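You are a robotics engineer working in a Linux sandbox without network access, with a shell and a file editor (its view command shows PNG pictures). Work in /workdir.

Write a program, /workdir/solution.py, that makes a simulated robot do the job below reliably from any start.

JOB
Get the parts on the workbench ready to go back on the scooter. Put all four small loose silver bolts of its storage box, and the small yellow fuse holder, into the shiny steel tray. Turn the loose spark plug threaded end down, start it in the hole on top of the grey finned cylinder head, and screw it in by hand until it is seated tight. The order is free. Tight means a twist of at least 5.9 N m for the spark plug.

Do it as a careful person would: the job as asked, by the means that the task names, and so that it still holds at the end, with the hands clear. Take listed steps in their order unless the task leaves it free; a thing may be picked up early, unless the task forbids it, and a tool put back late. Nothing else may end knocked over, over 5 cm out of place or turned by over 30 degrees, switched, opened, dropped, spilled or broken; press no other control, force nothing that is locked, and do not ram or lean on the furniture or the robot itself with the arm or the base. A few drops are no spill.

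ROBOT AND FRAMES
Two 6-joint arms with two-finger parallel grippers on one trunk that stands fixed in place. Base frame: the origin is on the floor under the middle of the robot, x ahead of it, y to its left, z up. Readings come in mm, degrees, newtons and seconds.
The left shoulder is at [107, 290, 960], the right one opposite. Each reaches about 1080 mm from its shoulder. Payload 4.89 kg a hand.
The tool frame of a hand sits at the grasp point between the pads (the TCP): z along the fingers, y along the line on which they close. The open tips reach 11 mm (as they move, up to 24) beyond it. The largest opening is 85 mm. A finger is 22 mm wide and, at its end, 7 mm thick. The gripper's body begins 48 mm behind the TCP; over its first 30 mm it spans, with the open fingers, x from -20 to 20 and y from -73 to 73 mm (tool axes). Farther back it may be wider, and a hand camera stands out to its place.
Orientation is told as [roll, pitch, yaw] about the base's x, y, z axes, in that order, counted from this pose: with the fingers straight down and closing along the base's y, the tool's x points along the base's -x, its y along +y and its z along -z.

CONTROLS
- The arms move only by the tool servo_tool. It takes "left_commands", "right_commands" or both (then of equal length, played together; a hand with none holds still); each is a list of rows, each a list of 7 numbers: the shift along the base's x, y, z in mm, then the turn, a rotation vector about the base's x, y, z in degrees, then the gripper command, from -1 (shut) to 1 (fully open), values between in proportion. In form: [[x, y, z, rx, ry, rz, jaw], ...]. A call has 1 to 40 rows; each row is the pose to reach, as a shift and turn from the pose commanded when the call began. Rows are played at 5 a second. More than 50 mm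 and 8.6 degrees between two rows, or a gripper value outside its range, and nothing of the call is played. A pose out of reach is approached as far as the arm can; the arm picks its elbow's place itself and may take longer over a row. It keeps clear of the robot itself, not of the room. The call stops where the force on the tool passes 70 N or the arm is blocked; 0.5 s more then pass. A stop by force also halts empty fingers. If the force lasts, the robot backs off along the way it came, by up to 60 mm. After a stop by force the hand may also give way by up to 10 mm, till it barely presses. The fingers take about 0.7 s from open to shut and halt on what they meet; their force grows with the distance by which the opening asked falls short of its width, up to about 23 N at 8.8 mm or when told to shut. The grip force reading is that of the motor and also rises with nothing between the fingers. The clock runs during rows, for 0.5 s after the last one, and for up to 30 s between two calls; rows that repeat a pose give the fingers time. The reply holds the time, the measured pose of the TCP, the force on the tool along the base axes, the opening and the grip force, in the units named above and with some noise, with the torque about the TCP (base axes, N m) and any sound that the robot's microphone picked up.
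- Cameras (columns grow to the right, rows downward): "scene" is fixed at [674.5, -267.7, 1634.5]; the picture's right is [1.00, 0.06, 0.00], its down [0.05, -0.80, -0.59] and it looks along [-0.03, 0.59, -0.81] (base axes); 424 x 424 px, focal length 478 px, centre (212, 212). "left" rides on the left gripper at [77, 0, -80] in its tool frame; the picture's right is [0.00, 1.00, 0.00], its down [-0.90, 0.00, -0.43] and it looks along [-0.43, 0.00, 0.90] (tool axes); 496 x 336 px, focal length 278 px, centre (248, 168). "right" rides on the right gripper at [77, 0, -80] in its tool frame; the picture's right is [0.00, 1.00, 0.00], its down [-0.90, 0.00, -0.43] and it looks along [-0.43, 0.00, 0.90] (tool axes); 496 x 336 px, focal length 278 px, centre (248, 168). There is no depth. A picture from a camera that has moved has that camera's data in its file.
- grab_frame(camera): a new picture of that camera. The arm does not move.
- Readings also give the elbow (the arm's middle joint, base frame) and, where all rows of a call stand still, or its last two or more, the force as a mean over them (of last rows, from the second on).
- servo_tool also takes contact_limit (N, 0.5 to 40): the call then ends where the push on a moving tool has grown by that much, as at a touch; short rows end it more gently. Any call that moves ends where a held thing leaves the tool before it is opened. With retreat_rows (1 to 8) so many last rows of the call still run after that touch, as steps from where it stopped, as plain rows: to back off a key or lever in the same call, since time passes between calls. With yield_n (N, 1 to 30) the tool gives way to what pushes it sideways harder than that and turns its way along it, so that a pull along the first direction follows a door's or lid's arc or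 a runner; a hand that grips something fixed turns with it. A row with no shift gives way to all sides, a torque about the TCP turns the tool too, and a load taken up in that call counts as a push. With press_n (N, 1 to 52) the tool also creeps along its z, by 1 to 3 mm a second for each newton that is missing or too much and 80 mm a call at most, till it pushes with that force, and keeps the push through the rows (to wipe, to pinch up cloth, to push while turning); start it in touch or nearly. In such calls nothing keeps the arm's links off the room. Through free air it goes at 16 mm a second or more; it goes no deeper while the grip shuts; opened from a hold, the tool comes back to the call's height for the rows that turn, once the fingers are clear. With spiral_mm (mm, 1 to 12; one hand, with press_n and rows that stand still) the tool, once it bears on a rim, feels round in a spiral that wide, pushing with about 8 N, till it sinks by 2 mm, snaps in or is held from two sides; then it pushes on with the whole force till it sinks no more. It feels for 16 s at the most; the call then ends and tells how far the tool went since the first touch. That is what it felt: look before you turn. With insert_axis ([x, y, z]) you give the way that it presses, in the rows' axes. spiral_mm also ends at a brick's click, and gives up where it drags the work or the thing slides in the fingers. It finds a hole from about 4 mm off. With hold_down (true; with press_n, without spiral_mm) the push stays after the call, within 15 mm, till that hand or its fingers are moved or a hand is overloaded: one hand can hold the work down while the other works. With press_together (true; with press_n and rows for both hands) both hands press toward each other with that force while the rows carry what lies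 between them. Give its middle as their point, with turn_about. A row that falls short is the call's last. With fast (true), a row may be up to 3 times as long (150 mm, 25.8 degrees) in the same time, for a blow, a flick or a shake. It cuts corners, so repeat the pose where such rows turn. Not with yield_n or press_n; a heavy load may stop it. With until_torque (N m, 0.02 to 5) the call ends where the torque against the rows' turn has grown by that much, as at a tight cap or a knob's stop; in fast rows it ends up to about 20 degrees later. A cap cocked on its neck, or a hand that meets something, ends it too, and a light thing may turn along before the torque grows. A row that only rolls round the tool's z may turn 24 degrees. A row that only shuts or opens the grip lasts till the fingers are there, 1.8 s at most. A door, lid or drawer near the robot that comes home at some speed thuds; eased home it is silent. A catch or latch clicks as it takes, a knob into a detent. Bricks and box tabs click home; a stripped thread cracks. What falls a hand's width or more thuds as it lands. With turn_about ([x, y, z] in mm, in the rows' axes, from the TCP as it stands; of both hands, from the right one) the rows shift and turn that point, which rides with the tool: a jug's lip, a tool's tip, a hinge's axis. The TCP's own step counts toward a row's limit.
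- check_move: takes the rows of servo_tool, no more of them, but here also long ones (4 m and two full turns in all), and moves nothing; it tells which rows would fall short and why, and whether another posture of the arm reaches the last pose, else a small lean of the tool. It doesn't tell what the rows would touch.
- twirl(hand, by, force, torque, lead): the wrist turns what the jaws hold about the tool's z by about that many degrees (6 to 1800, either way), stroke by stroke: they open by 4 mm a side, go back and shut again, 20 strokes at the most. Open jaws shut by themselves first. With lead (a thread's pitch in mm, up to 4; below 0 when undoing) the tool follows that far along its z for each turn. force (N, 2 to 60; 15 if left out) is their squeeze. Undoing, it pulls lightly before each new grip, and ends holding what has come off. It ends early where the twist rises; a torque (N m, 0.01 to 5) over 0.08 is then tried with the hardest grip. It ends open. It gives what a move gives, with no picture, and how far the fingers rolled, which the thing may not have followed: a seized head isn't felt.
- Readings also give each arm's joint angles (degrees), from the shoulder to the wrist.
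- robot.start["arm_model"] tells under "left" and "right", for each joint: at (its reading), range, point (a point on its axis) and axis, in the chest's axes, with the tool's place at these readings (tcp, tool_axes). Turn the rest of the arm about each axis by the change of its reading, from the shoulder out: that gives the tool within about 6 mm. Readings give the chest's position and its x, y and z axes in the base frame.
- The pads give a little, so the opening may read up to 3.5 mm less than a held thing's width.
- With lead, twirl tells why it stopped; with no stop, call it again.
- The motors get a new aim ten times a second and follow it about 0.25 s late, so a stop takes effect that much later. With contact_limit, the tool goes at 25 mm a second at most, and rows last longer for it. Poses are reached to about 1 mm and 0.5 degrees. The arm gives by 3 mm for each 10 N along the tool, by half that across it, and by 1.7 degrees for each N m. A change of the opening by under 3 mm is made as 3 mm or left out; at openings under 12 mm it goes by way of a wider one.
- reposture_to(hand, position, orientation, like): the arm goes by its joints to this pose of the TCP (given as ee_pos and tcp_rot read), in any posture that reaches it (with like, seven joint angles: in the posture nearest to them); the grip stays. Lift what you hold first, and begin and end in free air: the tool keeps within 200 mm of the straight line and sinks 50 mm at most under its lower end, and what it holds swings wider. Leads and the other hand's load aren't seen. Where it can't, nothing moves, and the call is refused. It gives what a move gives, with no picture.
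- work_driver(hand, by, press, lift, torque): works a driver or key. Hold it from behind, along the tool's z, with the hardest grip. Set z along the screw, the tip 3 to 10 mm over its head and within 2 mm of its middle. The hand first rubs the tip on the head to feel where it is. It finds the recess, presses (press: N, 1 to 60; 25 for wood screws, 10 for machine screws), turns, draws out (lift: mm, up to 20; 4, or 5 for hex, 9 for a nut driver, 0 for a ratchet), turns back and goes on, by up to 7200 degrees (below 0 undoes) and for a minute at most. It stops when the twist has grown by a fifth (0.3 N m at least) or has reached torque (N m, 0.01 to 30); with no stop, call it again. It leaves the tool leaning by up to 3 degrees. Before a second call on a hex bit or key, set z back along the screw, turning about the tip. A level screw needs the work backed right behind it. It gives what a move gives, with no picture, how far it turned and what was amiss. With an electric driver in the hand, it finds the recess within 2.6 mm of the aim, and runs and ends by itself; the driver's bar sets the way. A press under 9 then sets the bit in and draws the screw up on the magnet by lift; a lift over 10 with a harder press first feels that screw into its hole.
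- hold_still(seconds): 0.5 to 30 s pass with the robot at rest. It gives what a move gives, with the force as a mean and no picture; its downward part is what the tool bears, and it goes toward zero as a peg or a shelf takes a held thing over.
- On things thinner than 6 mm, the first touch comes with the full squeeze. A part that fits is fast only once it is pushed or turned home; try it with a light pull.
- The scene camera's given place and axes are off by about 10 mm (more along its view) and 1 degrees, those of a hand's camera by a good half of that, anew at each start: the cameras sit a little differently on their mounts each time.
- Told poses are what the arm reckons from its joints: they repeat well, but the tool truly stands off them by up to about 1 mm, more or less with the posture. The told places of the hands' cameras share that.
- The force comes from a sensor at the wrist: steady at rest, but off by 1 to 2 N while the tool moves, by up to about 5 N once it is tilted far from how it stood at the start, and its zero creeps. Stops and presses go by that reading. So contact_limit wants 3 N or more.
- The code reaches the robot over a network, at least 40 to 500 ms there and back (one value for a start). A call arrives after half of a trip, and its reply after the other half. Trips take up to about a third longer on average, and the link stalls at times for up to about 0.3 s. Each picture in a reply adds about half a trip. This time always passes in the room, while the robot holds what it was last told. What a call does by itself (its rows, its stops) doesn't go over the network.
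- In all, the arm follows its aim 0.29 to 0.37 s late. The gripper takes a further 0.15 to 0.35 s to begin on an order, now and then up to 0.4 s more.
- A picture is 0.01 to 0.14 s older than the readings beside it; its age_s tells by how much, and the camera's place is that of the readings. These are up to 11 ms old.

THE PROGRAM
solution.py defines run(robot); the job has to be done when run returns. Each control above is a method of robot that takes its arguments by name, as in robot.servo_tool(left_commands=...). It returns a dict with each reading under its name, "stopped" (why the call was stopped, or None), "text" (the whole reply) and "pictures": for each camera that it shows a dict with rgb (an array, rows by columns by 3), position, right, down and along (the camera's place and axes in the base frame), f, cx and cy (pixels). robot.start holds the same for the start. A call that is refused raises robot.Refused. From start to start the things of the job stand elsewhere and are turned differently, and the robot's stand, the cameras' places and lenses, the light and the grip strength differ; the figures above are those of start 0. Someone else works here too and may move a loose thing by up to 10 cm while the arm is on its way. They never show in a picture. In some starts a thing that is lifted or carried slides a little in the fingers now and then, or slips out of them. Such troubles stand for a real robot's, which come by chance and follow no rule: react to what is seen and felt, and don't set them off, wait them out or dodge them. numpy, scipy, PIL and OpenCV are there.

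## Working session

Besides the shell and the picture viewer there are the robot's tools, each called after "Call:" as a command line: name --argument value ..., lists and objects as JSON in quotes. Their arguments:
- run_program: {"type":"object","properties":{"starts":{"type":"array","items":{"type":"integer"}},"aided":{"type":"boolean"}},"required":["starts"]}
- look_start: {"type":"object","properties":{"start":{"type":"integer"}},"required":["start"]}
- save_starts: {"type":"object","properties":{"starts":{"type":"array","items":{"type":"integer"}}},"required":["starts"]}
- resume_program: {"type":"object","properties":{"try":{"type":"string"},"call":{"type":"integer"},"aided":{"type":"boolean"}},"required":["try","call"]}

Start 0 reads:
clock: 0.0
left_ee_pos: [606.6, 474.8, 1154.8]
left_tcp_rot: [0.0, 0.1, 0.0]
left_ft_force: [0.0, 0.0, 0.0]
left_moment: [0.0, 0.0, 0.0]
left_grip_width: 85.2
left_grip_force: 0.0
left_joint angles: [-19.8, 5.6, 0.0, 82.4, 87.9, 90.0, -19.8]
left_elbow: [100.9, 427.0, 1383.1]
right_ee_pos: [472.3, -46.1, 1162.7]
right_tcp_rot: [0.1, -0.1, -0.1]
right_ft_force: [0.0, 0.0, 0.0]
right_moment: [0.0, 0.0, 0.0]
right_grip_width: 85.2
right_grip_force: 0.0
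right_joint angles: [28.3, 6.5, 0.0, 80.2, 86.9, 90.0, 28.3]
right_elbow: [99.1, -391.2, 1381.9]
chest position: [-0.1, 0.1, 960.0]
chest axes: [[1.0, 0.0, 0.0], [0.0, 1.0, 0.0], [0.0, 0.0, 1.0]]
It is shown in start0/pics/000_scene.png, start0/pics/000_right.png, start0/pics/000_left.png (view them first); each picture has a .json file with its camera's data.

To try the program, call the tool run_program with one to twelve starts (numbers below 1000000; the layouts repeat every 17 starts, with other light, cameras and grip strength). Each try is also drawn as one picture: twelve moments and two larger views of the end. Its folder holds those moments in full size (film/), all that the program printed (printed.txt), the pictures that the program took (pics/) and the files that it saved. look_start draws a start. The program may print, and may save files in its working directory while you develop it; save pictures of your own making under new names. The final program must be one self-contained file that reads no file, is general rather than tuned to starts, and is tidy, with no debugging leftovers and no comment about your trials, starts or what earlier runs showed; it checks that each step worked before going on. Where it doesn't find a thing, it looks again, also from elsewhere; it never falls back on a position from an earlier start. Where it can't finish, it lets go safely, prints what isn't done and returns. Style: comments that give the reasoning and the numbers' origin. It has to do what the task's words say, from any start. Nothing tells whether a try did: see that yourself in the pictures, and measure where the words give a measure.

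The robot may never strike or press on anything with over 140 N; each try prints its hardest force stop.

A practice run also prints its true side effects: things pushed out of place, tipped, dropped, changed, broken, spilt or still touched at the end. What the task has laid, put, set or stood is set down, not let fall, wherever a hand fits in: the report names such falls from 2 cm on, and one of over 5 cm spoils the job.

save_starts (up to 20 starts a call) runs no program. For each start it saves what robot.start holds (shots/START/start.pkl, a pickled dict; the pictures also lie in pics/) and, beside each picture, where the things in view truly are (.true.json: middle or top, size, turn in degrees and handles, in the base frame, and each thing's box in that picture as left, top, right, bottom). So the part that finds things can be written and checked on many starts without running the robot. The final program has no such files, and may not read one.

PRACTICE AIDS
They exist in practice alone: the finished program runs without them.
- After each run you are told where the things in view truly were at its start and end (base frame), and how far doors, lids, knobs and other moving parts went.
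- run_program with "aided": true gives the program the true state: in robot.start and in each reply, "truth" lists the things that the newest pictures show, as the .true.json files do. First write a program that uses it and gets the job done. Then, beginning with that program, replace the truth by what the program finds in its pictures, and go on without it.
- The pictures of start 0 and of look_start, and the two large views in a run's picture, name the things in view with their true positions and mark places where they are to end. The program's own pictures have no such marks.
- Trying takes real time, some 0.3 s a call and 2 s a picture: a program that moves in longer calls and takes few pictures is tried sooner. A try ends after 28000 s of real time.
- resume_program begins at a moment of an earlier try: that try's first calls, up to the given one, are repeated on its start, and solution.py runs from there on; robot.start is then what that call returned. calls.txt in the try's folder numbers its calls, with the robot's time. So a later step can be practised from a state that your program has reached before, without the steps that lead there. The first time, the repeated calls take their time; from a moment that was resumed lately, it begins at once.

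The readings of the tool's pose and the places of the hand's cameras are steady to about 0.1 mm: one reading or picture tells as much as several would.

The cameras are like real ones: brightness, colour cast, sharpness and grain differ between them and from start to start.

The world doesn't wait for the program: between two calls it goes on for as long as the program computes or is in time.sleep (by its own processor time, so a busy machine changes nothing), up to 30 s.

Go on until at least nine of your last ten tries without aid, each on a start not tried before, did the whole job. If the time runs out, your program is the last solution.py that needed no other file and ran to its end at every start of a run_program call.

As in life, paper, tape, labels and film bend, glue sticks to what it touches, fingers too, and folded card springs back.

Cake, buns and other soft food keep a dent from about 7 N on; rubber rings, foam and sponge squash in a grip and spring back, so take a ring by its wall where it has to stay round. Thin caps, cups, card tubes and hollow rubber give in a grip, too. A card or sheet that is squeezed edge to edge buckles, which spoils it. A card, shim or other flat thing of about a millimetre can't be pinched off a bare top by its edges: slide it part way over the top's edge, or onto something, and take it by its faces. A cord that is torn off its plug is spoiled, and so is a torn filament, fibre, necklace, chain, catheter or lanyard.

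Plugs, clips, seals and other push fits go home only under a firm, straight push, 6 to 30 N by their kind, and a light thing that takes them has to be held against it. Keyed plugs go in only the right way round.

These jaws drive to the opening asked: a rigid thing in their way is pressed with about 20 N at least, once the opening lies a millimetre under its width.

```bash
cd /workdir; ls -laR . | head -50; cat start0/pics/*.json; nproc; free -g; python3 -V; pip list 2>/dev/null | head -80
```

```text
.:
total 16
drwxr-xr-x  4 agent agent 4096 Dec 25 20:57 .
drwxr-xr-x 22 root  root  4096 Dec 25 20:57 ..
drwxr-xr-x  2 agent agent 4096 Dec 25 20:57 pics
drwxr-xr-x  3 agent agent 4096 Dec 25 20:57 start0

./pics:
total 8
drwxr-xr-x 2 agent agent 4096 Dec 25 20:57 .
drwxr-xr-x 4 agent agent 4096 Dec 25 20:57 ..

./start0:
total 12
drwxr-xr-x 3 agent agent 4096 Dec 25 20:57 .
drwxr-xr-x 4 agent agent 4096 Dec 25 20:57 ..
drwxr-xr-x 2 agent agent 4096 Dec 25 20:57 pics

./start0/pics:
total 828
drwxr-xr-x 2 agent agent   4096 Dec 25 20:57 .
drwxr-xr-x 3 agent agent   4096 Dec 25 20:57 ..
-rw-r--r-- 1 agent agent    194 Jan  1  1970 000_left.json
-rw-r--r-- 1 agent agent 289556 Jan  1  1970 000_left.png
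-rw-r--r-- 1 agent agent    192 Jan  1  1970 000_right.json
-rw-r--r-- 1 agent agent 230717 Jan  1  1970 000_right.png
-rw-r--r-- 1 agent agent    196 Jan  1  1970 000_scene.json
-rw-r--r-- 1 agent agent 299971 Jan  1  1970 000_scene.png
{"position": [529.8, 474.1, 1234.9], "right": [-0.0004, 1.0, -0.0007], "down": [0.9035, 0.0007, 0.4287], "along": [0.4287, -0.0005, -0.9035], "f": 277.7, "cx": 248.0, "cy": 168.0, "age_s": 0.04}{"position": [395.2, -45.9, 1242.1], "right": [0.0009, 1.0, 0.0005], "down": [0.9022, -0.001, 0.4314], "along": [0.4314, 0.0001, -0.9022], "f": 277.7, "cx": 248.0, "cy": 168.0, "age_s": 0.022}{"position": [674.5, -267.7, 1634.5], "right": [0.9983, 0.0578, 0.0], "down": [0.0465, -0.8044, -0.5923], "along": [-0.0342, 0.5913, -0.8057], "f": 477.7, "cx": 212.0, "cy": 212.0, "age_s": 0.086}2
               total        used        free      shared  buff/cache   available
Mem:               3           0           3           0           0           3
Swap:              0           0           0
Python 3.13.15
```

View /workdir/start0/pics/000_scene.png

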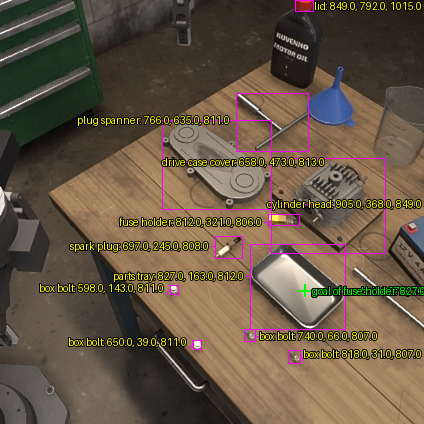

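View /workdir/start0/pics/000_right.png

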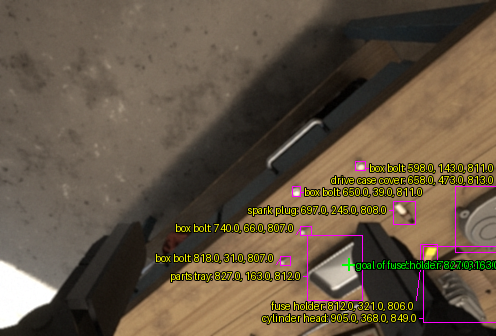

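View /workdir/start0/pics/000_left.png

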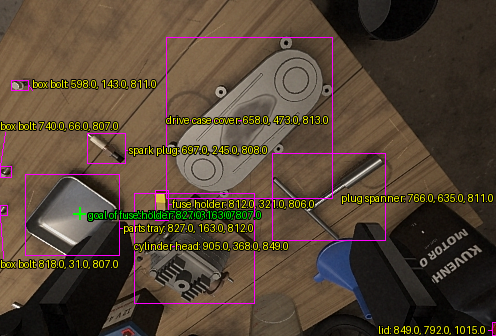

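Call:
save_starts --starts '[0,1,2,3,4,5,6,7,8,9,10,11,12,13,14,15,16]'

```text
shots/0: start.pkl, pics/000_scene.true.json, pics/000_right.true.json, pics/000_left.true.json
shots/1: start.pkl, pics/000_scene.true.json, pics/000_right.true.json, pics/000_left.true.json
shots/2: start.pkl, pics/000_scene.true.json, pics/000_right.true.json, pics/000_left.true.json
shots/3: start.pkl, pics/000_scene.true.json, pics/000_right.true.json, pics/000_left.true.json
shots/4: start.pkl, pics/000_scene.true.json, pics/000_right.true.json, pics/000_left.true.json
shots/5: start.pkl, pics/000_scene.true.json, pics/000_right.true.json, pics/000_left.true.json
shots/6: start.pkl, pics/000_scene.true.json, pics/000_right.true.json, pics/000_left.true.json
shots/7: start.pkl, pics/000_scene.true.json, pics/000_right.true.json, pics/000_left.true.json
shots/8: start.pkl, pics/000_scene.true.json, pics/000_right.true.json, pics/000_left.true.json
shots/9: start.pkl, pics/000_scene.true.json, pics/000_right.true.json, pics/000_left.true.json
shots/10: start.pkl, pics/000_scene.true.json, pics/000_right.true.json, pics/000_left.true.json
shots/11: start.pkl, pics/000_scene.true.json, pics/000_right.true.json, pics/000_left.true.json
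shots/12: start.pkl, pics/000_scene.true.json, pics/000_right.true.json, pics/000_left.true.json
shots/13: start.pkl, pics/000_scene.true.json, pics/000_right.true.json, pics/000_left.true.json
shots/14: start.pkl, pics/000_scene.true.json, pics/000_right.true.json, pics/000_left.true.json
shots/15: start.pkl, pics/000_scene.true.json, pics/000_right.true.json, pics/000_left.true.json
shots/16: start.pkl, pics/000_scene.true.json, pics/000_right.true.json, pics/000_left.true.json
```

```bash
cd /workdir; ls -R shots | head -40; python3 -c "
import numpy, scipy, cv2, PIL; print(numpy.__version__, scipy.__version__, cv2.__version__, PIL.__version__)"; python3 -c "import torch" ; python3 -c "import sklearn"; python3 -c "import matplotlib"; which gcc g++ cc
```

```text
shots:
0
1
10
11
12
13
14
15
16
2
3
4
5
6
7
8
9

shots/0:
pics
start.pkl

shots/0/pics:
000_left.json
000_left.png
000_left.true.json
000_right.json
000_right.png
000_right.true.json
000_scene.json
000_scene.png
000_scene.true.json

shots/1:
pics
start.pkl

shots/1/pics:
000_left.json
2.3.5 1.16.1 4.12.0 12.3.0Traceback (most recent call last):
  File "<string>", line 1, in <module>
    import torch
ModuleNotFoundError: No module named 'torch'
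Traceback (most recent call last):
  File "<string>", line 1, in <module>
    import sklearn
ModuleNotFoundError: No module named 'sklearn'
Traceback (most recent call last):
  File "<string>", line 1, in <module>
    import matplotlib
ModuleNotFoundError: No module named 'matplotlib'
which: no gcc in (/usr/local/sbin:/usr/local/bin:/usr/sbin:/usr/bin:/sbin:/bin)
which: no g++ in (/usr/local/sbin:/usr/local/bin:/usr/sbin:/usr/bin:/sbin:/bin)
which: no cc in (/usr/local/sbin:/usr/local/bin:/usr/sbin:/usr/bin:/sbin:/bin)
```

```bash
cd /workdir; cat shots/0/pics/000_scene.true.json; echo; python3 -c "
import pickle
s=pickle.load(open('shots/0/start.pkl','rb'))
for k,v in s.items():
    if k=='pictures':
        for c,p in v.items(): print(c,{a:(b if a!='rgb' else b.shape) for a,b in p.items()})
    else: print(k,':',v)
"
```

```text
{"time_s": 0.0, "things": [{"name": "box bolt", "centre": [818.0, 31.0, 807.0], "size": [14.0, 14.0, 22.0], "yaw": -48.0, "tilt": 90, "foot_top_z": [800.0, 814.0], "box": [288, 350, 300, 363]}, {"name": "parts tray", "centre": [827.0, 163.0, 812.0], "size": [160.0, 110.0, 25.0], "yaw": -45.0, "tilt": 0, "foot_top_z": [800.0, 825.0], "box": [250, 244, 345, 329]}, {"name": "box bolt", "centre": [740.0, 66.0, 807.0], "size": [14.0, 14.0, 22.0], "yaw": -51.0, "tilt": 90, "foot_top_z": [800.0, 814.0], "box": [244, 329, 255, 341]}, {"name": "box bolt", "centre": [650.0, 39.0, 811.0], "size": [14.0, 14.0, 22.0], "yaw": 18.0, "tilt": 0, "foot_top_z": [800.0, 821.0], "box": [193, 340, 201, 349]}, {"name": "box bolt", "centre": [598.0, 143.0, 811.0], "size": [14.0, 14.0, 22.0], "yaw": 109.0, "tilt": 0, "foot_top_z": [800.0, 821.0], "box": [170, 285, 178, 294]}, {"name": "fuse holder", "centre": [812.0, 321.0, 806.0], "size": [64.0, 18.0, 12.0], "yaw":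 -2.0, "tilt": 0, "foot_top_z": [800.0, 812.0], "box": [268, 214, 299, 225]}, {"name": "cylinder head", "centre": [905.0, 368.0, 849.0], "size": [190.0, 176.0, 98.0], "yaw": -45.0, "tilt": 0, "foot_top_z": [800.0, 898.0], "box": [271, 158, 385, 253]}, {"name": "drive case cover", "centre": [658.0, 473.0, 813.0], "size": [272.0, 140.0, 27.0], "yaw": -45.0, "tilt": 0, "foot_top_z": [800.0, 827.0], "box": [162, 120, 271, 209]}, {"name": "plug spanner", "centre": [766.0, 635.0, 811.0], "size": [180.0, 22.0, 155.0], "yaw": 45.0, "tilt": 94, "foot_top_z": [794.0, 827.0], "box": [236, 93, 308, 151]}, {"name": "lid", "centre": [849.0, 792.0, 1015.0], "size": [40.0, 40.0, 22.0], "yaw": -35.0, "tilt": 0, "foot_top_z": [1004.0, 1026.0], "box": [295, 0, 313, 11]}, {"name": "spark plug", "centre": [697.0, 245.0, 808.0], "size": [18.0, 16.0, 66.0], "yaw": -45.0, "tilt": 90, "foot_top_z": [800.0, 816.0], "box": [215, 236, 242, 258]}]}
stopped : None
text : clock: 0.0
left_ee_pos: [606.6, 474.8, 1154.8]
left_tcp_rot: [0.0, 0.1, 0.0]
left_ft_force: [0.0, 0.0, 0.0]
left_moment: [0.0, 0.0, 0.0]
left_grip_width: 85.2
left_grip_force: 0.0
left_joint angles: [-19.8, 5.6, 0.0, 82.4, 87.9, 90.0, -19.8]
left_elbow: [100.9, 427.0, 1383.1]
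right_ee_pos: [472.3, -46.1, 1162.7]
right_tcp_rot: [0.1, -0.1, -0.1]
right_ft_force: [0.0, 0.0, 0.0]
right_moment: [0.0, 0.0, 0.0]
right_grip_width: 85.2
right_grip_force: 0.0
right_joint angles: [28.3, 6.5, 0.0, 80.2, 86.9, 90.0, 28.3]
right_elbow: [99.1, -391.2, 1381.9]
chest position: [-0.1, 0.1, 960.0]
chest axes: [[1.0, 0.0, 0.0], [0.0, 1.0, 0.0], [0.0, 0.0, 1.0]]
clock : 0.0
left_ee_pos : [606.6, 474.8, 1154.8]
left_tcp_rot : [0.0, 0.1, 0.0]
left_ft_force : [0.0, 0.0, 0.0]
left_moment : [0.0, 0.0, 0.0]
left_grip_width : 85.2
left_grip_force : 0.0
left_joint angles : [-19.8, 5.6, 0.0, 82.4, 87.9, 90.0, -19.8]
left_elbow : [100.9, 427.0, 1383.1]
right_ee_pos : [472.3, -46.1, 1162.7]
right_tcp_rot : [0.1, -0.1, -0.1]
right_ft_force : [0.0, 0.0, 0.0]
right_moment : [0.0, 0.0, 0.0]
right_grip_width : 85.2
right_grip_force : 0.0
right_joint angles : [28.3, 6.5, 0.0, 80.2, 86.9, 90.0, 28.3]
right_elbow : [99.1, -391.2, 1381.9]
chest position : [-0.1, 0.1, 960.0]
chest axes : [[1.0, 0.0, 0.0], [0.0, 1.0, 0.0], [0.0, 0.0, 1.0]]
scene {'position': array([ 674.5, -267.7, 1634.5]), 'right': array([0.9983, 0.0578, 0.    ]), 'down': array([ 0.0465, -0.8044, -0.5923]), 'along': array([-0.0342,  0.5913, -0.8057]), 'f': 477.7, 'cx': 212.0, 'cy': 212.0, 'age_s': 0.086, 'rgb': (424, 424, 3)}
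right {'position': array([ 395.2,  -45.9, 1242.1]), 'right': array([9.e-04, 1.e+00, 5.e-04]), 'down': array([ 0.9022, -0.001 ,  0.4314]), 'along': array([ 4.314e-01,  1.000e-04, -9.022e-01]), 'f': 277.7, 'cx': 248.0, 'cy': 168.0, 'age_s': 0.022, 'rgb': (336, 496, 3)}
left {'position': array([ 529.8,  474.1, 1234.9]), 'right': array([-4.e-04,  1.e+00, -7.e-04]), 'down': array([9.035e-01, 7.000e-04, 4.287e-01]), 'along': array([ 4.287e-01, -5.000e-04, -9.035e-01]), 'f': 277.7, 'cx': 248.0, 'cy': 168.0, 'age_s': 0.04, 'rgb': (336, 496, 3)}
arm_model : {'left': {'at': [-19.82, 5.56, 0.0, 82.4, 87.9, 90.01, -19.81], 'range': [[-170.0, 170.0], [-95.0, 112.0], [0.0, 0.0], [2.0, 164.0], [-66.0, 273.0], [-170.0, 170.0], [-175.0, 175.0]], 'point': [[60.0, 420.0, 0.0], [106.8, 290.2, 0.0], [106.8, 290.2, 0.0], [101.1, 427.4, 423.0], [469.7, 560.2, 436.9], [512.7, 440.7, 436.9], [606.7, 474.6, 336.8]], 'axis': [[0.0, 0.0, -1.0], [-0.339, 0.9408, 0.0], [0.0, 0.0, 0.0], [-0.339, 0.9408, 0.0], [0.339, -0.9408, 0.0], [0.9408, 0.339, -0.0011], [0.0011, 0.0001, 1.0]], 'slides': [False, False, False, False, False, False, False], 'tcp': [606.6, 474.6, 194.8], 'tool_axes': [[-1.0, -0.0001, 0.0011], [-0.0001, 1.0, -0.0001], [-0.0011, -0.0001, -1.0]]}, 'right': {'at': [28.27, 6.52, 0.0, 80.24, 86.88, 89.98, 28.32], 'range': [[-170.0, 170.0], [-95.0, 112.0], [0.0, 0.0], [2.0, 164.0], [-66.0, 273.0], [-170.0, 170.0], [-175.0, 175.0]], 'point': [[60.0, -420.0, 0.0], [-5.4, -298.5, 0.0], [-5.4, -298.5, 0.0], [99.2, -391.0, 422.2], [443.9, -205.6, 444.4], [383.8, -93.8, 444.4], [472.0, -46.3, 344.6]], 'axis': [[0.0, 0.0, 1.0], [-0.4736, 0.8807, 0.0], [0.0, 0.0, 0.0], [-0.4736, 0.8807, 0.0], [0.4736, -0.8807, 0.0], [-0.8807, -0.4736, -0.0021], [0.0017, 0.0013, -1.0]], 'slides': [False, False, False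, False, False, False, False], 'tcp': [472.2, -46.1, 202.5], 'tool_axes': [[-1.0, 0.001, -0.0017], [0.001, 1.0, 0.0013], [0.0017, 0.0013, -1.0]]}}
```

```bash
cd /workdir; mkdir -p v; python3 -c "
import pickle,numpy as np,cv2
ims=[]
for i in range(17):
    s=pickle.load(open(f'shots/{i}/start.pkl','rb'))
    im=s['pictures']['scene']['rgb'].copy()
    cv2.putText(im,str(i),(5,20),0,0.7,(255,255,0),2)
    ims.append(im)
    print(i,im.shape,s['pictures']['scene']['position'],s['pictures']['scene']['f'],s['left_ee_pos'],s['right_ee_pos'],s['chest position'],s['pictures']['left']['f'],s['pictures']['right']['f'])
ims.append(np.zeros_like(ims[0]))
for k in range(3):
    g=np.vstack([np.hstack(ims[k*6+r*3:k*6+r*3+3]) for r in range(2)])
    cv2.imwrite(f'v/scenes{k}.png',cv2.resize(g[...,::-1],None,fx=1.4,fy=1.4,interpolation=cv2.INTER_CUBIC))
"
```

```text
0 (424, 424, 3) [ 674.5 -267.7 1634.5] 477.7 [606.6, 474.8, 1154.8] [472.3, -46.1, 1162.7] [-0.1, 0.1, 960.0] 277.7 277.7
1 (424, 424, 3) [1135.3   27.5 1375. ] 518.7 [597.4, 302.1, 1060.5] [548.7, -116.2, 1122.5] [0.2, 0.0, 960.3] 277.7 277.7
2 (424, 424, 3) [ 977.4  206.1 1564.2] 499.9 [542.1, 280.1, 1086.5] [515.0, -221.3, 1108.6] [0.1, 0.1, 960.1] 277.7 277.7
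3 (424, 424, 3) [1114.8  135.5 1487.3] 503.3 [545.9, 128.5, 1117.6] [499.9, -253.1, 1066.2] [-0.1, 0.2, 960.1] 277.7 277.7
4 (424, 424, 3) [1001.3  -26.6 1551.1] 420.2 [522.4, 204.8, 1119.4] [604.2, -284.8, 1095.0] [-0.0, 0.1, 960.0] 277.7 277.7
5 (424, 424, 3) [1231.1  141.3 1788.7] 582.5 [523.0, 361.1, 1150.4] [544.8, -132.2, 1082.0] [-0.0, 0.0, 960.0] 277.7 277.7
6 (424, 424, 3) [ 194.2 -581.4 1183.2] 394.3 [522.2, 488.1, 1093.4] [560.8, -5.5, 1062.8] [0.1, -0.1, 960.0] 277.7 277.7
7 (424, 424, 3) [1055.8  397.1 1815.4] 582.5 [513.7, 223.2, 1153.3] [608.2, -310.1, 1105.4] [0.1, -0.2, 960.1] 277.7 277.7
8 (424, 424, 3) [ 994.  -565.2 1429. ] 550.4 [601.9, 161.2, 1085.5] [613.5, -413.4, 1156.4] [-0.1, -0.1, 959.9] 277.7 277.7
9 (424, 424, 3) [ 573.3  429.8 1764.6] 517.4 [403.0, 505.7, 1062.2] [473.2, 31.2, 1128.4] [-0.1, 0.0, 959.8] 277.7 277.7
10 (424, 424, 3) [1012.   185.1 1598.7] 495.0 [532.8, 173.2, 1161.2] [559.2, -227.2, 1085.7] [-0.1, 0.1, 960.1] 277.7 277.7
11 (424, 424, 3) [ 892.2 -470.7 1505.2] 495.4 [474.5, 5.3, 1142.2] [516.9, -454.4, 1153.7] [-0.0, -0.0, 960.0] 277.7 277.7
12 (424, 424, 3) [1161.3 -447.4 1862.9] 582.5 [615.6, 364.6, 1077.7] [589.5, -209.2, 1058.3] [0.1, -0.0, 960.1] 277.7 277.7
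13 (424, 424, 3) [1056.1  250.  1589.7] 527.9 [557.6, 58.2, 1062.1] [499.8, -373.6, 1138.1] [-0.0, 0.0, 960.1] 277.7 277.7
14 (424, 424, 3) [1085.   348.8 1483.8] 474.5 [627.1, 456.6, 1143.0] [471.6, -52.1, 1159.8] [-0.2, 0.0, 960.3] 277.7 277.7
15 (424, 424, 3) [ 904.3  209.1 1626.5] 458.9 [588.8, 465.7, 1104.7] [474.4, 4.8, 1162.6] [-0.0, 0.0, 960.0] 277.7 277.7
16 (424, 424, 3) [1018.  -178.8 1493.2] 481.6 [607.5, 226.6, 1113.1] [569.5, -222.1, 1088.9] [0.1, 0.0, 960.0] 277.7 277.7
```

View /workdir/v/scenes0.png

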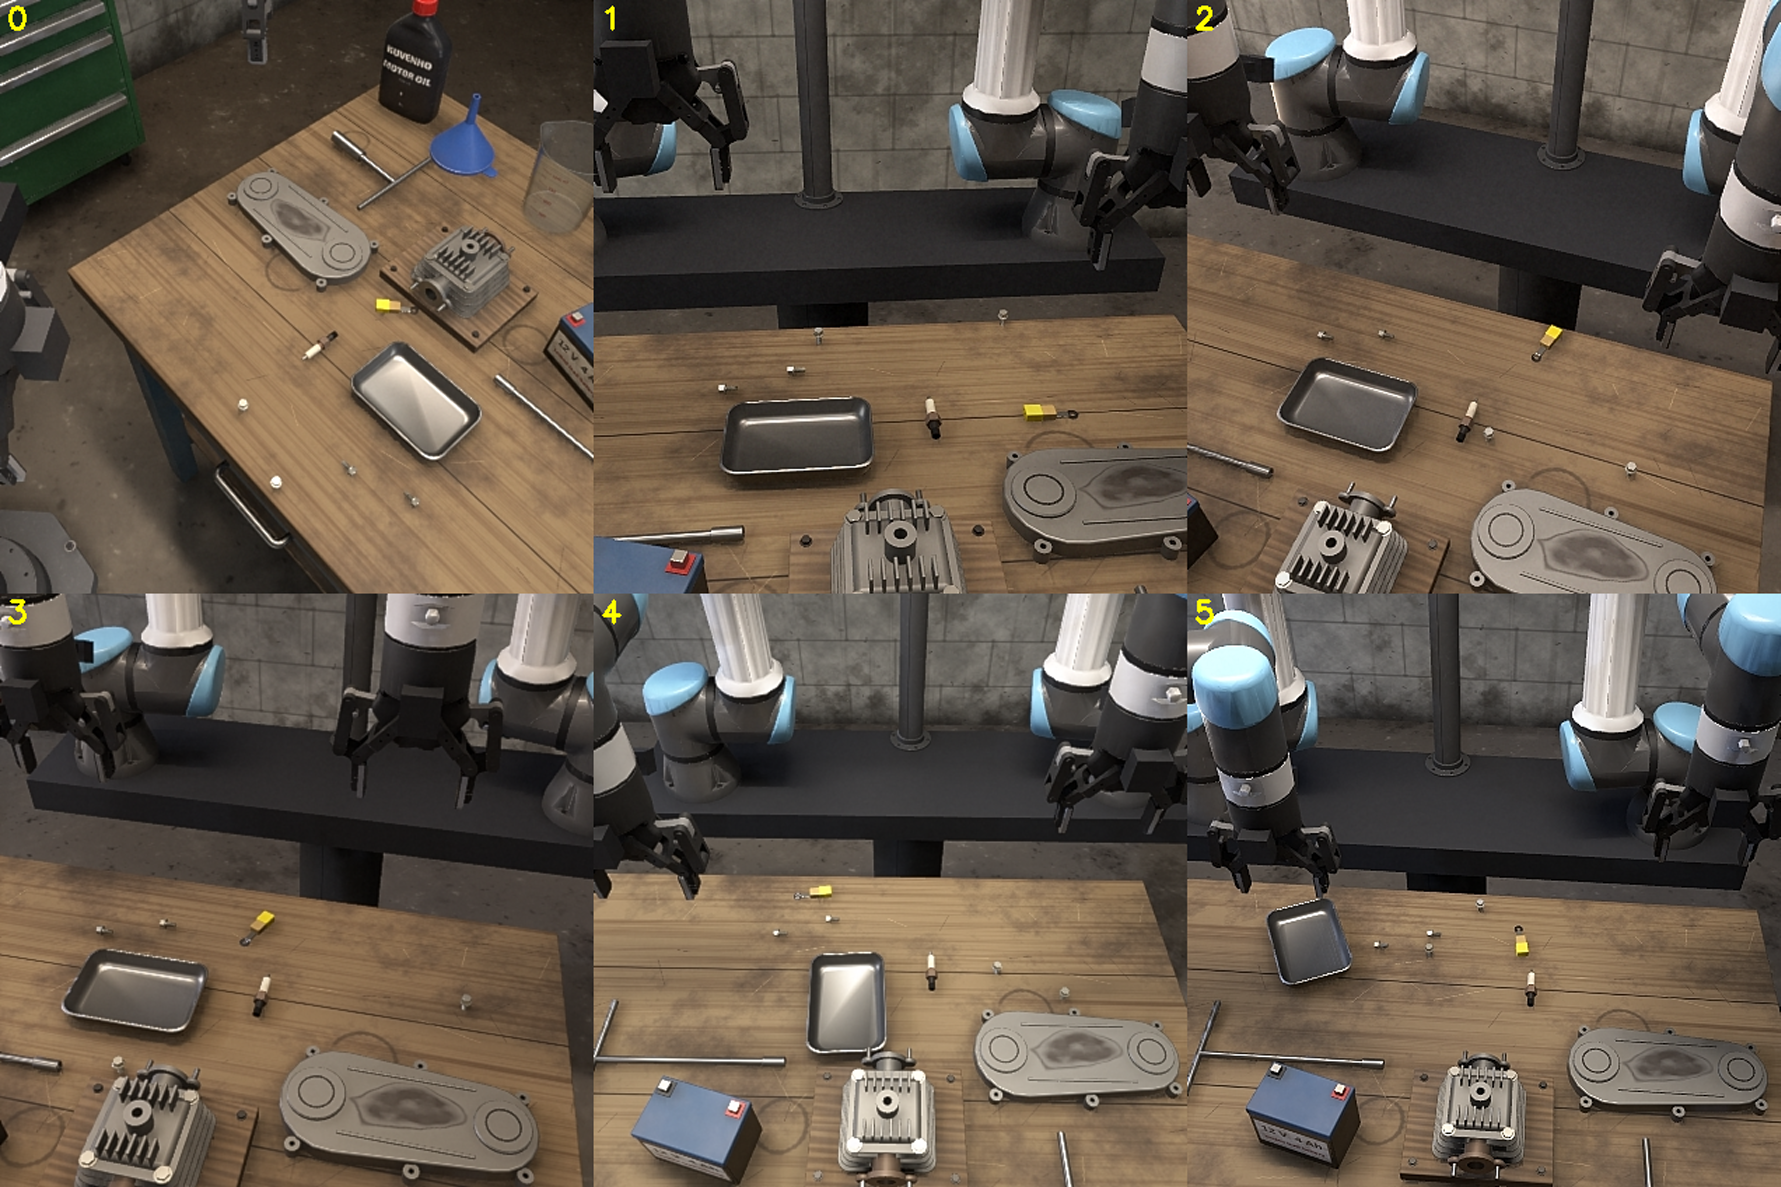

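View /workdir/v/scenes1.png

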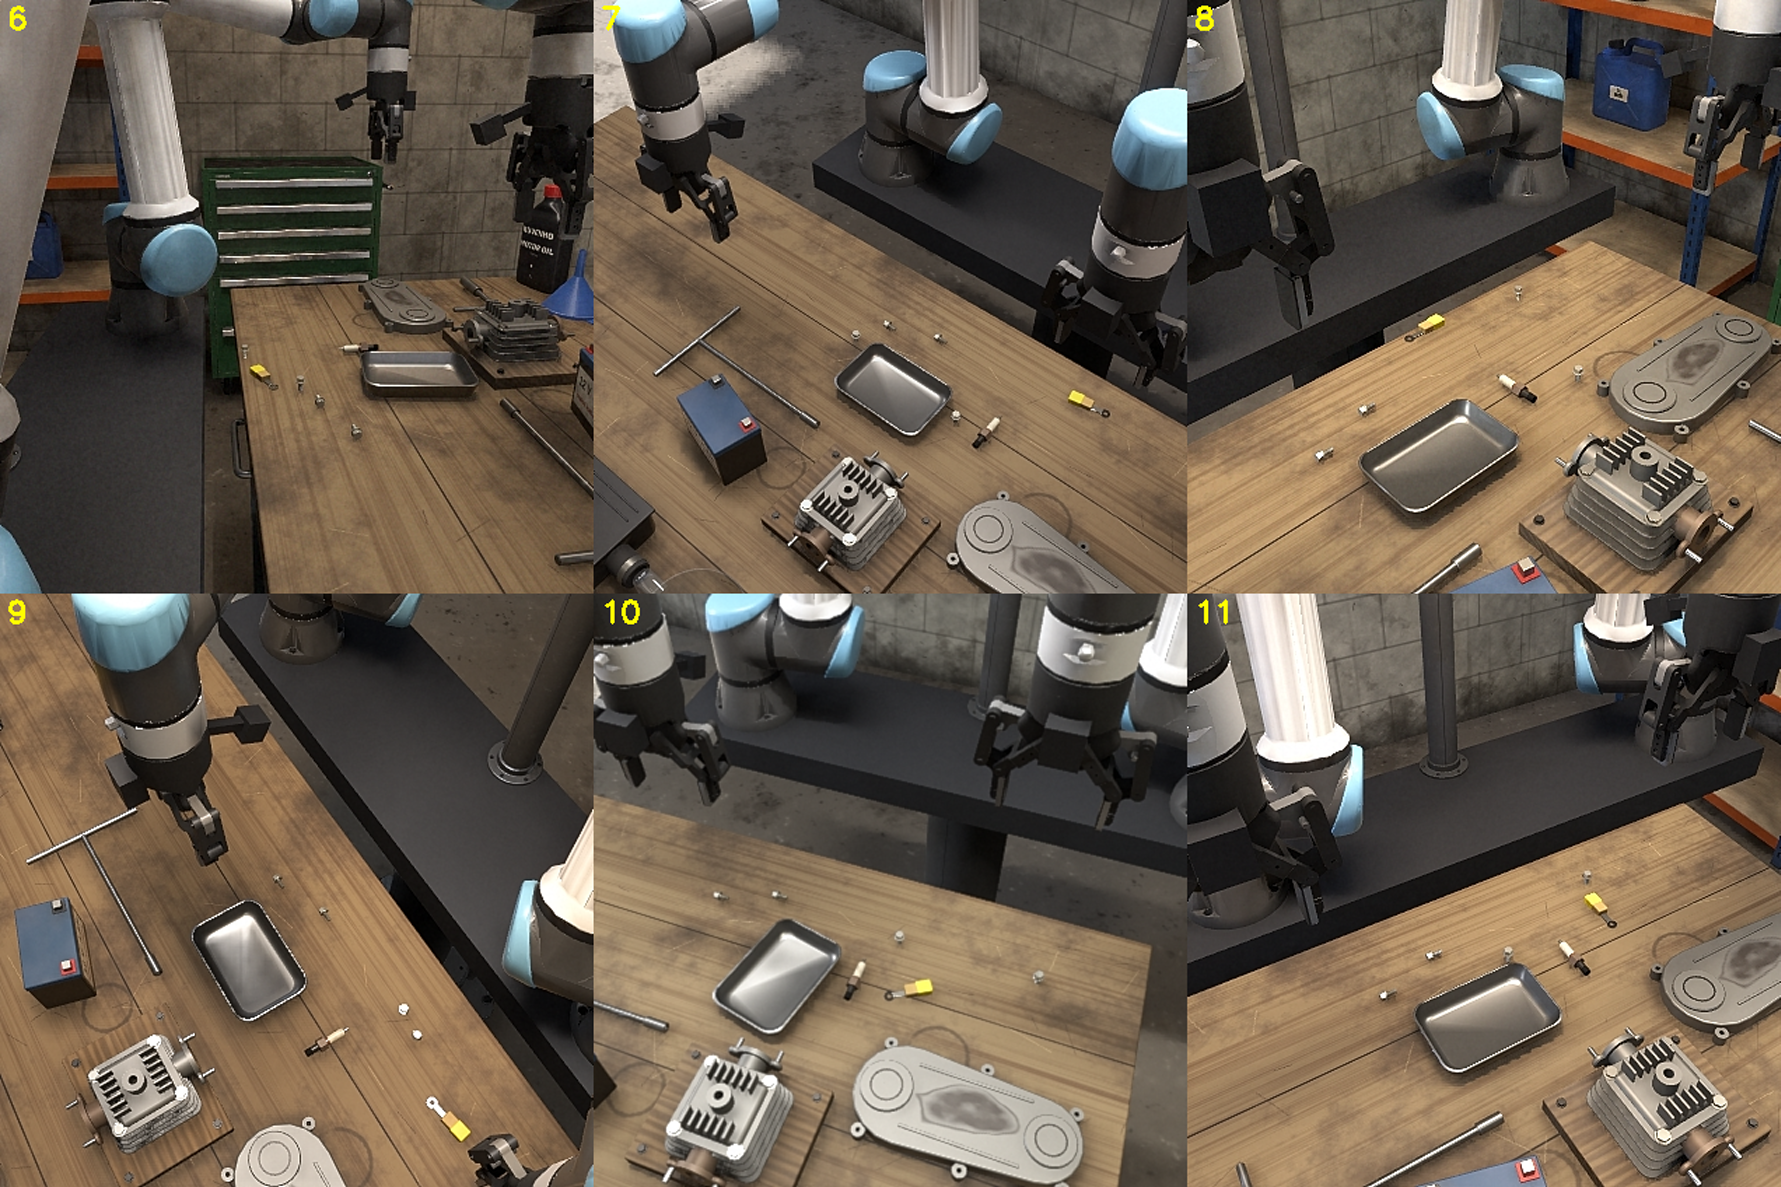

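View /workdir/v/scenes2.png

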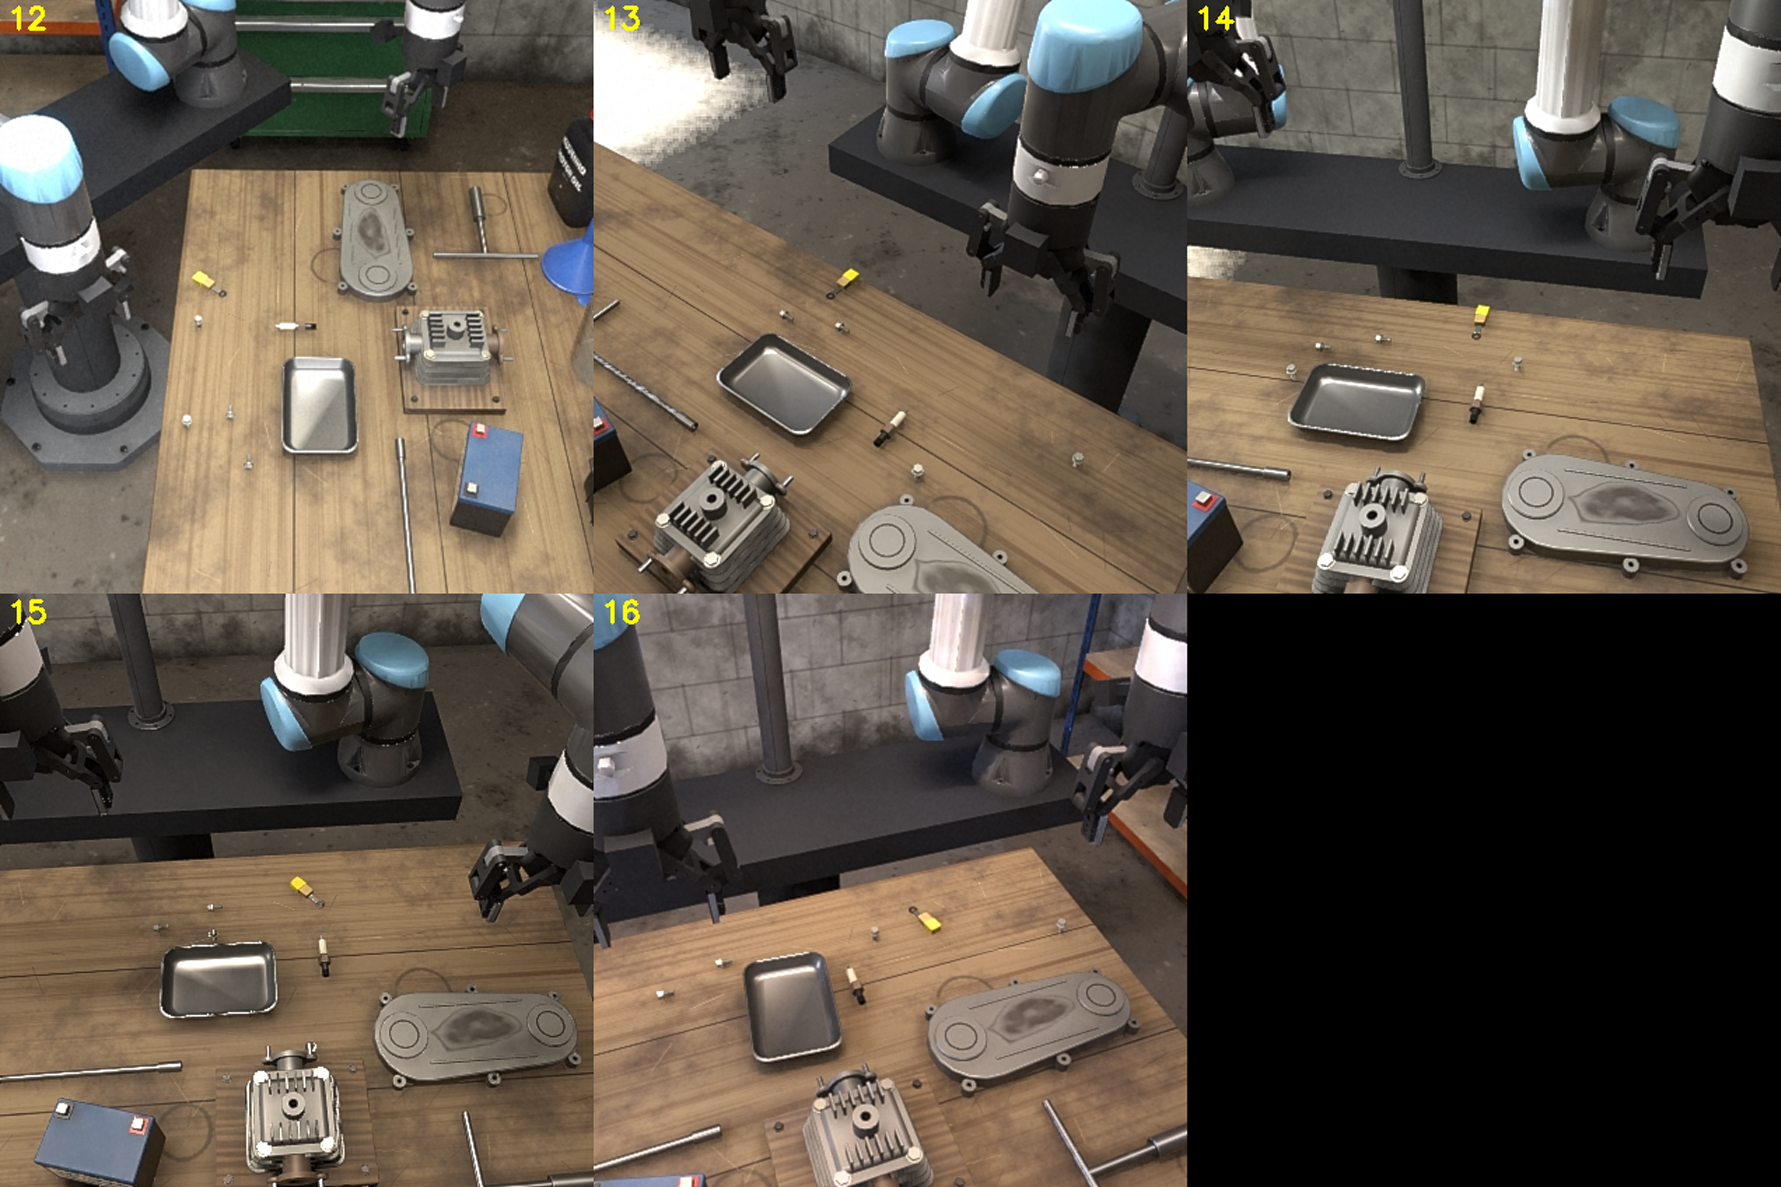

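```bash
cd /workdir; python3 -c "
import json
for i in range(17):
    d={}
    for c in ['scene','left','right']:
        for t in json.load(open(f'shots/{i}/pics/000_{c}.true.json'))['things']:
            d[(t['name'],tuple(t['centre']))]=t
    print('---',i)
    for k in sorted(d):
        t=d[k]; 
        if t['name'] in('lid',): continue
        print('  ',t['name'][:10],[int(a) for a in t['centre']],[int(a) for a in t['size']],int(t['yaw']),t['tilt'],end=';')
    print()
"
```

```text
--- 0
   box bolt [598, 143, 811] [14, 14, 22] 109 0;   box bolt [650, 39, 811] [14, 14, 22] 18 0;   box bolt [740, 66, 807] [14, 14, 22] -51 90;   box bolt [818, 31, 807] [14, 14, 22] -48 90;   cylinder h [905, 368, 849] [190, 176, 98] -45 0;   drive case [658, 473, 813] [272, 140, 27] -45 0;   fuse holde [812, 321, 806] [64, 18, 12] -2 0;   parts tray [827, 163, 812] [160, 110, 25] -45 0;   plug spann [766, 635, 811] [180, 22, 155] 45 94;   spark plug [697, 245, 808] [18, 16, 66] -45 90;
--- 1
   8 mm T-wre [665, -202, 806] [180, 14, 265] 0 91;   box bolt [331, 251, 811] [14, 14, 22] 37 0;   box bolt [356, 1, 811] [14, 14, 22] -106 0;   box bolt [420, -27, 807] [14, 14, 22] -96 90;   box bolt [450, -107, 807] [14, 14, 22] -93 90;   cylinder h [750, 70, 849] [190, 176, 98] -90 0;   drive case [650, 319, 813] [272, 140, 27] -90 0;   fuse holde [517, 269, 806] [64, 18, 12] 89 0;   parts tray [550, -20, 812] [160, 110, 25] -90 0;   plug spann [840, 357, 811] [180, 22, 155] 0 94;   scooter ba [770, -150, 850] [71, 114, 101] -15 0;   spark plug [516, 130, 808] [18, 16, 66] -90 90;
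--- 2
   8 mm T-wre [665, -302, 806] [180, 14, 265] 0 91;   box bolt [420, -127, 807] [14, 14, 22] -96 90;   box bolt [450, -207, 807] [14, 14, 22] -93 90;   box bolt [523, 240, 811] [14, 14, 22] -27 0;   box bolt [532, 63, 811] [14, 14, 22] -63 0;   cylinder h [750, -30, 849] [190, 176, 98] -90 0;   drive case [650, 219, 813] [272, 140, 27] -90 0;   fuse holde [362, 91, 806] [64, 18, 12] -15 0;   parts tray [550, -120, 812] [160, 110, 25] -90 0;   plug spann [840, 257, 811] [180, 22, 155] 0 94;   scooter ba [770, -250, 850] [71, 114, 101] -15 0;   spark plug [516, 30, 808] [18, 16, 66] -90 90;
--- 3
   8 mm T-wre [715, -352, 806] [180, 14, 265] 0 91;   box bolt [470, -177, 807] [14, 14, 22] -96 90;   box bolt [500, -257, 807] [14, 14, 22] -93 90;   box bolt [532, 227, 811] [14, 14, 22] -22 0;   box bolt [702, -153, 811] [14, 14, 22] -160 0;   cylinder h [800, -80, 849] [190, 176, 98] -90 0;   drive case [700, 169, 813] [272, 140, 27] -90 0;   fuse holde [454, -57, 806] [64, 18, 12] -23 0;   parts tray [600, -170, 812] [160, 110, 25] -90 0;   scooter ba [820, -300, 850] [71, 114, 101] -15 0;   spark plug [566, -20, 808] [18, 16, 66] -90 90;
--- 4
   8 mm T-wre [665, -302, 806] [180, 14, 265] 0 91;   air box li [980, -320, 871] [196, 136, 41] -90 0;   box bolt [420, -127, 807] [14, 14, 22] -96 90;   box bolt [450, -207, 807] [14, 14, 22] -93 90;   box bolt [512, 128, 811] [14, 14, 22] 52 0;   box bolt [555, 221, 811] [14, 14, 22] 156 0;   cylinder h [750, -30, 849] [190, 176, 98] -90 0;   drive case [650, 219, 813] [272, 140, 27] -90 0;   fuse holde [365, -166, 806] [64, 18, 12] -82 0;   parts tray [577, -92, 812] [160, 110, 25] -177 0;   plug spann [840, 257, 811] [180, 22, 155] 0 94;   scooter ba [770, -250, 850] [71, 114, 101] -15 0;   spark plug [516, 30, 808] [18, 16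, 66] -90 90;
--- 5
   8 mm T-wre [615, -152, 806] [180, 14, 265] 0 91;   air box li [930, -170, 871] [196, 136, 41] -90 0;   box bolt [308, 92, 811] [14, 14, 22] 159 0;   box bolt [400, -57, 807] [14, 14, 22] -93 90;   box bolt [409, 20, 811] [14, 14, 22] -148 0;   cylinder h [700, 120, 849] [190, 176, 98] -90 0;   drive case [600, 369, 813] [272, 140, 27] -90 0;   fuse holde [370, 161, 806] [64, 18, 12] -171 0;   parts tray [411, -168, 812] [160, 110, 25] 25 0;   plug spann [790, 407, 811] [180, 22, 155] 0 94;   scooter ba [720, -100, 850] [71, 114, 101] -15 0;   spark plug [466, 180, 808] [18, 16, 66] -90 90;
--- 6
   8 mm T-wre [565, -102, 806] [180, 14, 265] 0 91;   air box li [880, -120, 871] [196, 136, 41] -90 0;   air filter [880, -100, 825] [230, 130, 50] -90 0;   box bolt [230, 236, 811] [14, 14, 22] 61 0;   box bolt [301, 116, 811] [14, 14, 22] 21 0;   box bolt [320, 73, 807] [14, 14, 22] -96 90;   box bolt [350, -7, 807] [14, 14, 22] -93 90;   cylinder h [650, 170, 849] [190, 176, 98] -90 0;   drive case [550, 419, 813] [272, 140, 27] -90 0;   fuse holde [254, 153, 806] [64, 18, 12] -66 0;   measuring  [890, 150, 872] [173, 120, 145] -90 0;   parts tray [472, 115, 812] [160, 110, 25] -9 0;   plug spann [740, 457, 811] [180, 22, 155] 0 94;   scooter ba [670, -50, 850] [71, 114, 101] -15 0;   spark plug [416, 230, 808] [18, 16, 66] -90 90;
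--- 7
   8 mm T-wre [615, -252, 806] [180, 14, 265] 0 91;   air box li [930, -270, 871] [196, 136, 41] -90 0;   air filter [930, -250, 825] [230, 130, 50] -90 0;   box bolt [370, -77, 807] [14, 14, 22] -96 90;   box bolt [400, -157, 807] [14, 14, 22] -93 90;   box bolt [454, -184, 811] [14, 14, 22] -119 0;   box bolt [478, 31, 811] [14, 14, 22] 112 0;   cylinder h [700, 20, 849] [190, 176, 98] -90 0;   drive case [600, 269, 813] [272, 140, 27] -90 0;   fuse holde [330, 172, 806] [64, 18, 12] 99 0;   parts tray [500, -70, 812] [160, 110, 25] -90 0;   plug spann [790, 307, 811] [180, 22, 155] 0 94;   scooter ba [720, -200, 850] [71, 114, 101] -15 0;   spark plug [466, 80, 808] [18, 16, 66] -90 90;
--- 8
   8 mm T-wre [615, -352, 806] [180, 14, 265] 0 91;   air box li [930, -370, 871] [196, 136, 41] -90 0;   box bolt [318, 133, 811] [14, 14, 22] 100 0;   box bolt [370, -177, 807] [14, 14, 22] -96 90;   box bolt [400, -257, 807] [14, 14, 22] -93 90;   box bolt [505, 53, 811] [14, 14, 22] 142 0;   cylinder h [700, -80, 849] [190, 176, 98] -90 0;   drive case [600, 169, 813] [272, 140, 27] -90 0;   funnel [940, 100, 862] [135, 115, 125] -90 0;   fuse holde [286, -21, 806] [64, 18, 12] -90 0;   motor oil  [960, 260, 911] [117, 58, 223] -80 0;   parts tray [500, -170, 812] [160, 110, 25] -90 0;   plug spann [790, 207, 811] [180, 22, 155] 0 94;   scooter ba [720, -300, 850] [71, 114, 101] -15 0;   spark plug [466, -20, 808] [18, 16, 66] -90 90;
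--- 9
   8 mm T-wre [565, -102, 806] [180, 14, 265] 0 91;   box bolt [307, 248, 811] [14, 14, 22] 31 0;   box bolt [313, 286, 811] [14, 14, 22] -168 0;   box bolt [320, 73, 807] [14, 14, 22] -96 90;   box bolt [350, -7, 807] [14, 14, 22] -93 90;   cylinder h [650, 170, 849] [190, 176, 98] -90 0;   drive case [550, 419, 813] [272, 140, 27] -90 0;   fuse holde [339, 390, 806] [64, 18, 12] -80 0;   parts tray [450, 80, 812] [160, 110, 25] -90 0;   plug spann [740, 457, 811] [180, 22, 155] 0 94;   scooter ba [670, -50, 850] [71, 114, 101] -15 0;   spark plug [416, 230, 808] [18, 16, 66] -90 90;
--- 10
   8 mm T-wre [715, -352, 806] [180, 14, 265] 0 91;   box bolt [470, -177, 807] [14, 14, 22] -96 90;   box bolt [485, 210, 811] [14, 14, 22] 83 0;   box bolt [486, 14, 811] [14, 14, 22] 101 0;   box bolt [500, -257, 807] [14, 14, 22] -93 90;   cylinder h [800, -80, 849] [190, 176, 98] -90 0;   drive case [700, 169, 813] [272, 140, 27] -90 0;   fuse holde [559, 51, 806] [64, 18, 12] -59 0;   parts tray [600, -115, 812] [160, 110, 25] 167 0;   scooter ba [820, -300, 850] [71, 114, 101] -15 0;   spark plug [566, -20, 808] [18, 16, 66] -90 90;
--- 11
   8 mm T-wre [565, -402, 806] [180, 14, 265] 0 91;   box bolt [303, 35, 811] [14, 14, 22] -102 0;   box bolt [320, -227, 807] [14, 14, 22] -96 90;   box bolt [350, -307, 807] [14, 14, 22] -93 90;   box bolt [373, -144, 811] [14, 14, 22] -133 0;   cylinder h [650, -130, 849] [190, 176, 98] -90 0;   drive case [550, 119, 813] [272, 140, 27] -90 0;   fuse holde [365, 16, 806] [64, 18, 12] -2 0;   parts tray [450, -220, 812] [160, 110, 25] -90 0;   plug spann [740, 157, 811] [180, 22, 155] 0 94;   scooter ba [670, -350, 850] [71, 114, 101] -15 0;   spark plug [416, -70, 808] [18, 16, 66] -90 90;
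--- 12
   box bolt [514, -2, 811] [14, 14, 22] -23 0;   box bolt [639, -132, 811] [14, 14, 22] 145 0;   box bolt [669, -75, 807] [14, 14, 22] -51 90;   box bolt [747, -111, 807] [14, 14, 22] -48 90;   cylinder h [834, 226, 849] [190, 176, 98] -45 0;   drive case [588, 332, 813] [272, 140, 27] -45 0;   funnel [877, 523, 862] [135, 115, 125] -45 0;   fuse holde [466, 64, 806] [64, 18, 12] 9 0;   measuring  [1018, 382, 872] [173, 120, 145] -45 0;   motor oil  [778, 651, 911] [117, 58, 223] -35 0;   parts tray [757, 21, 812] [160, 110, 25] -45 0;   plug spann [695, 493, 811] [180, 22, 155] 45 94;   spark plug [626, 103, 808] [18, 16, 66] -45 90;
--- 13
   8 mm T-wre [765, -402, 806] [180, 14, 265] 0 91;   box bolt [520, -227, 807] [14, 14, 22] -96 90;   box bolt [523, 142, 811] [14, 14, 22] 111 0;   box bolt [550, -307, 807] [14, 14, 22] -93 90;   box bolt [652, -5, 811] [14, 14, 22] -148 0;   cylinder h [850, -130, 849] [190, 176, 98] -90 0;   drive case [750, 119, 813] [272, 140, 27] -90 0;   fuse holde [451, -286, 806] [64, 18, 12] -2 0;Traceback (most recent call last):
  File "<string>", line 12, in <module>
    print('  ',t['name'][:10],[int(a) for a in t['centre']],[int(a) for a in t['size']],int(t['yaw']),t['tilt'],end=';')
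                                                                             ~^^^^^^^^
KeyError: 'size'
```

```bash
cd /workdir; cat > solution.py <<'EOF'
import numpy as np, os, sys, pickle
from scipy.spatial.transform import Rotation as Rot
R0=np.diag([-1.,1,-1])
def Rof(rpy): return Rot.from_euler('xyz',rpy,degrees=True).as_matrix()@R0
class Arm:
    def __init__(s,robot,side):
        s.r=robot; s.side=side; s.take(robot.start); s.jaw=1.0
    def take(s,rep):
        s.rep=rep; s.p=np.array(rep[s.side+'_ee_pos'],float); s.R=Rof(rep[s.side+'_tcp_rot'])
    def go(s,p,R=None,jaw=None,step=40,**kw):
        R=s.R if R is None else R
        if jaw is not None: s.jaw=jaw
        d=np.array(p,float)-s.p; rv=Rot.from_matrix(R@s.R.T).as_rotvec(degrees=True)
        n=int(max(1,np.ceil(np.linalg.norm(d)/step),np.ceil(np.linalg.norm(rv)/8)))
        rows=[[*(d*k/n),*(rv*k/n),s.jaw] for k in range(1,n+1)]
        rep=s.r.servo_tool(**{s.side+'_commands':[[float(x) for x in r] for r in rows]},**kw)
        s.take(rep); return rep
def run(robot):
    print(os.getcwd(), os.listdir('.'), sys.version, os.path.exists('/workdir/shots'), dir(robot))
    T={}
    for t in robot.start['truth']: T.setdefault(t['name'],[]).append(t)
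    print(robot.start['truth'])
    L=Arm(robot,'left')
    pl=np.array(T['spark plug'][0]['centre']); hd=np.array(T['cylinder head'][0]['centre'])
    rep=L.go(pl+[0,0,150],Rof([0,0,0])); print(rep['text'], rep.keys(), list(rep['pictures']))
    rep=robot.grab_frame(camera='left'); print(rep['text'],rep.keys())
    rep=L.go(pl+[30,0,40],Rof([0,0,0])); print(rep['text']);robot.grab_frame(camera='left')
    rep=L.go(pl+[0,0,30],Rof([0,0,-90])); print(rep['text']);robot.grab_frame(camera='left')
    rep=L.go(pl+[0,0,150],Rof([0,0,0]))
    rep=L.go(hd+[0,0,150],Rof([0,0,0]));robot.grab_frame(camera='left')
    rep=L.go(hd+[0,0,80],Rof([0,0,0]));robot.grab_frame(camera='left')
    rep=L.go(hd+[0,0,80],Rof([0,0,-90]));robot.grab_frame(camera='left')
    rep=L.go(hd+[0,0,80],Rof([0,0,-90]),jaw=-1);rep=L.go(L.p);rep=L.go(L.p);rep=robot.grab_frame(camera='left')
    print(rep['text'], rep['truth'])
EOF
```

```text
(no output)
```

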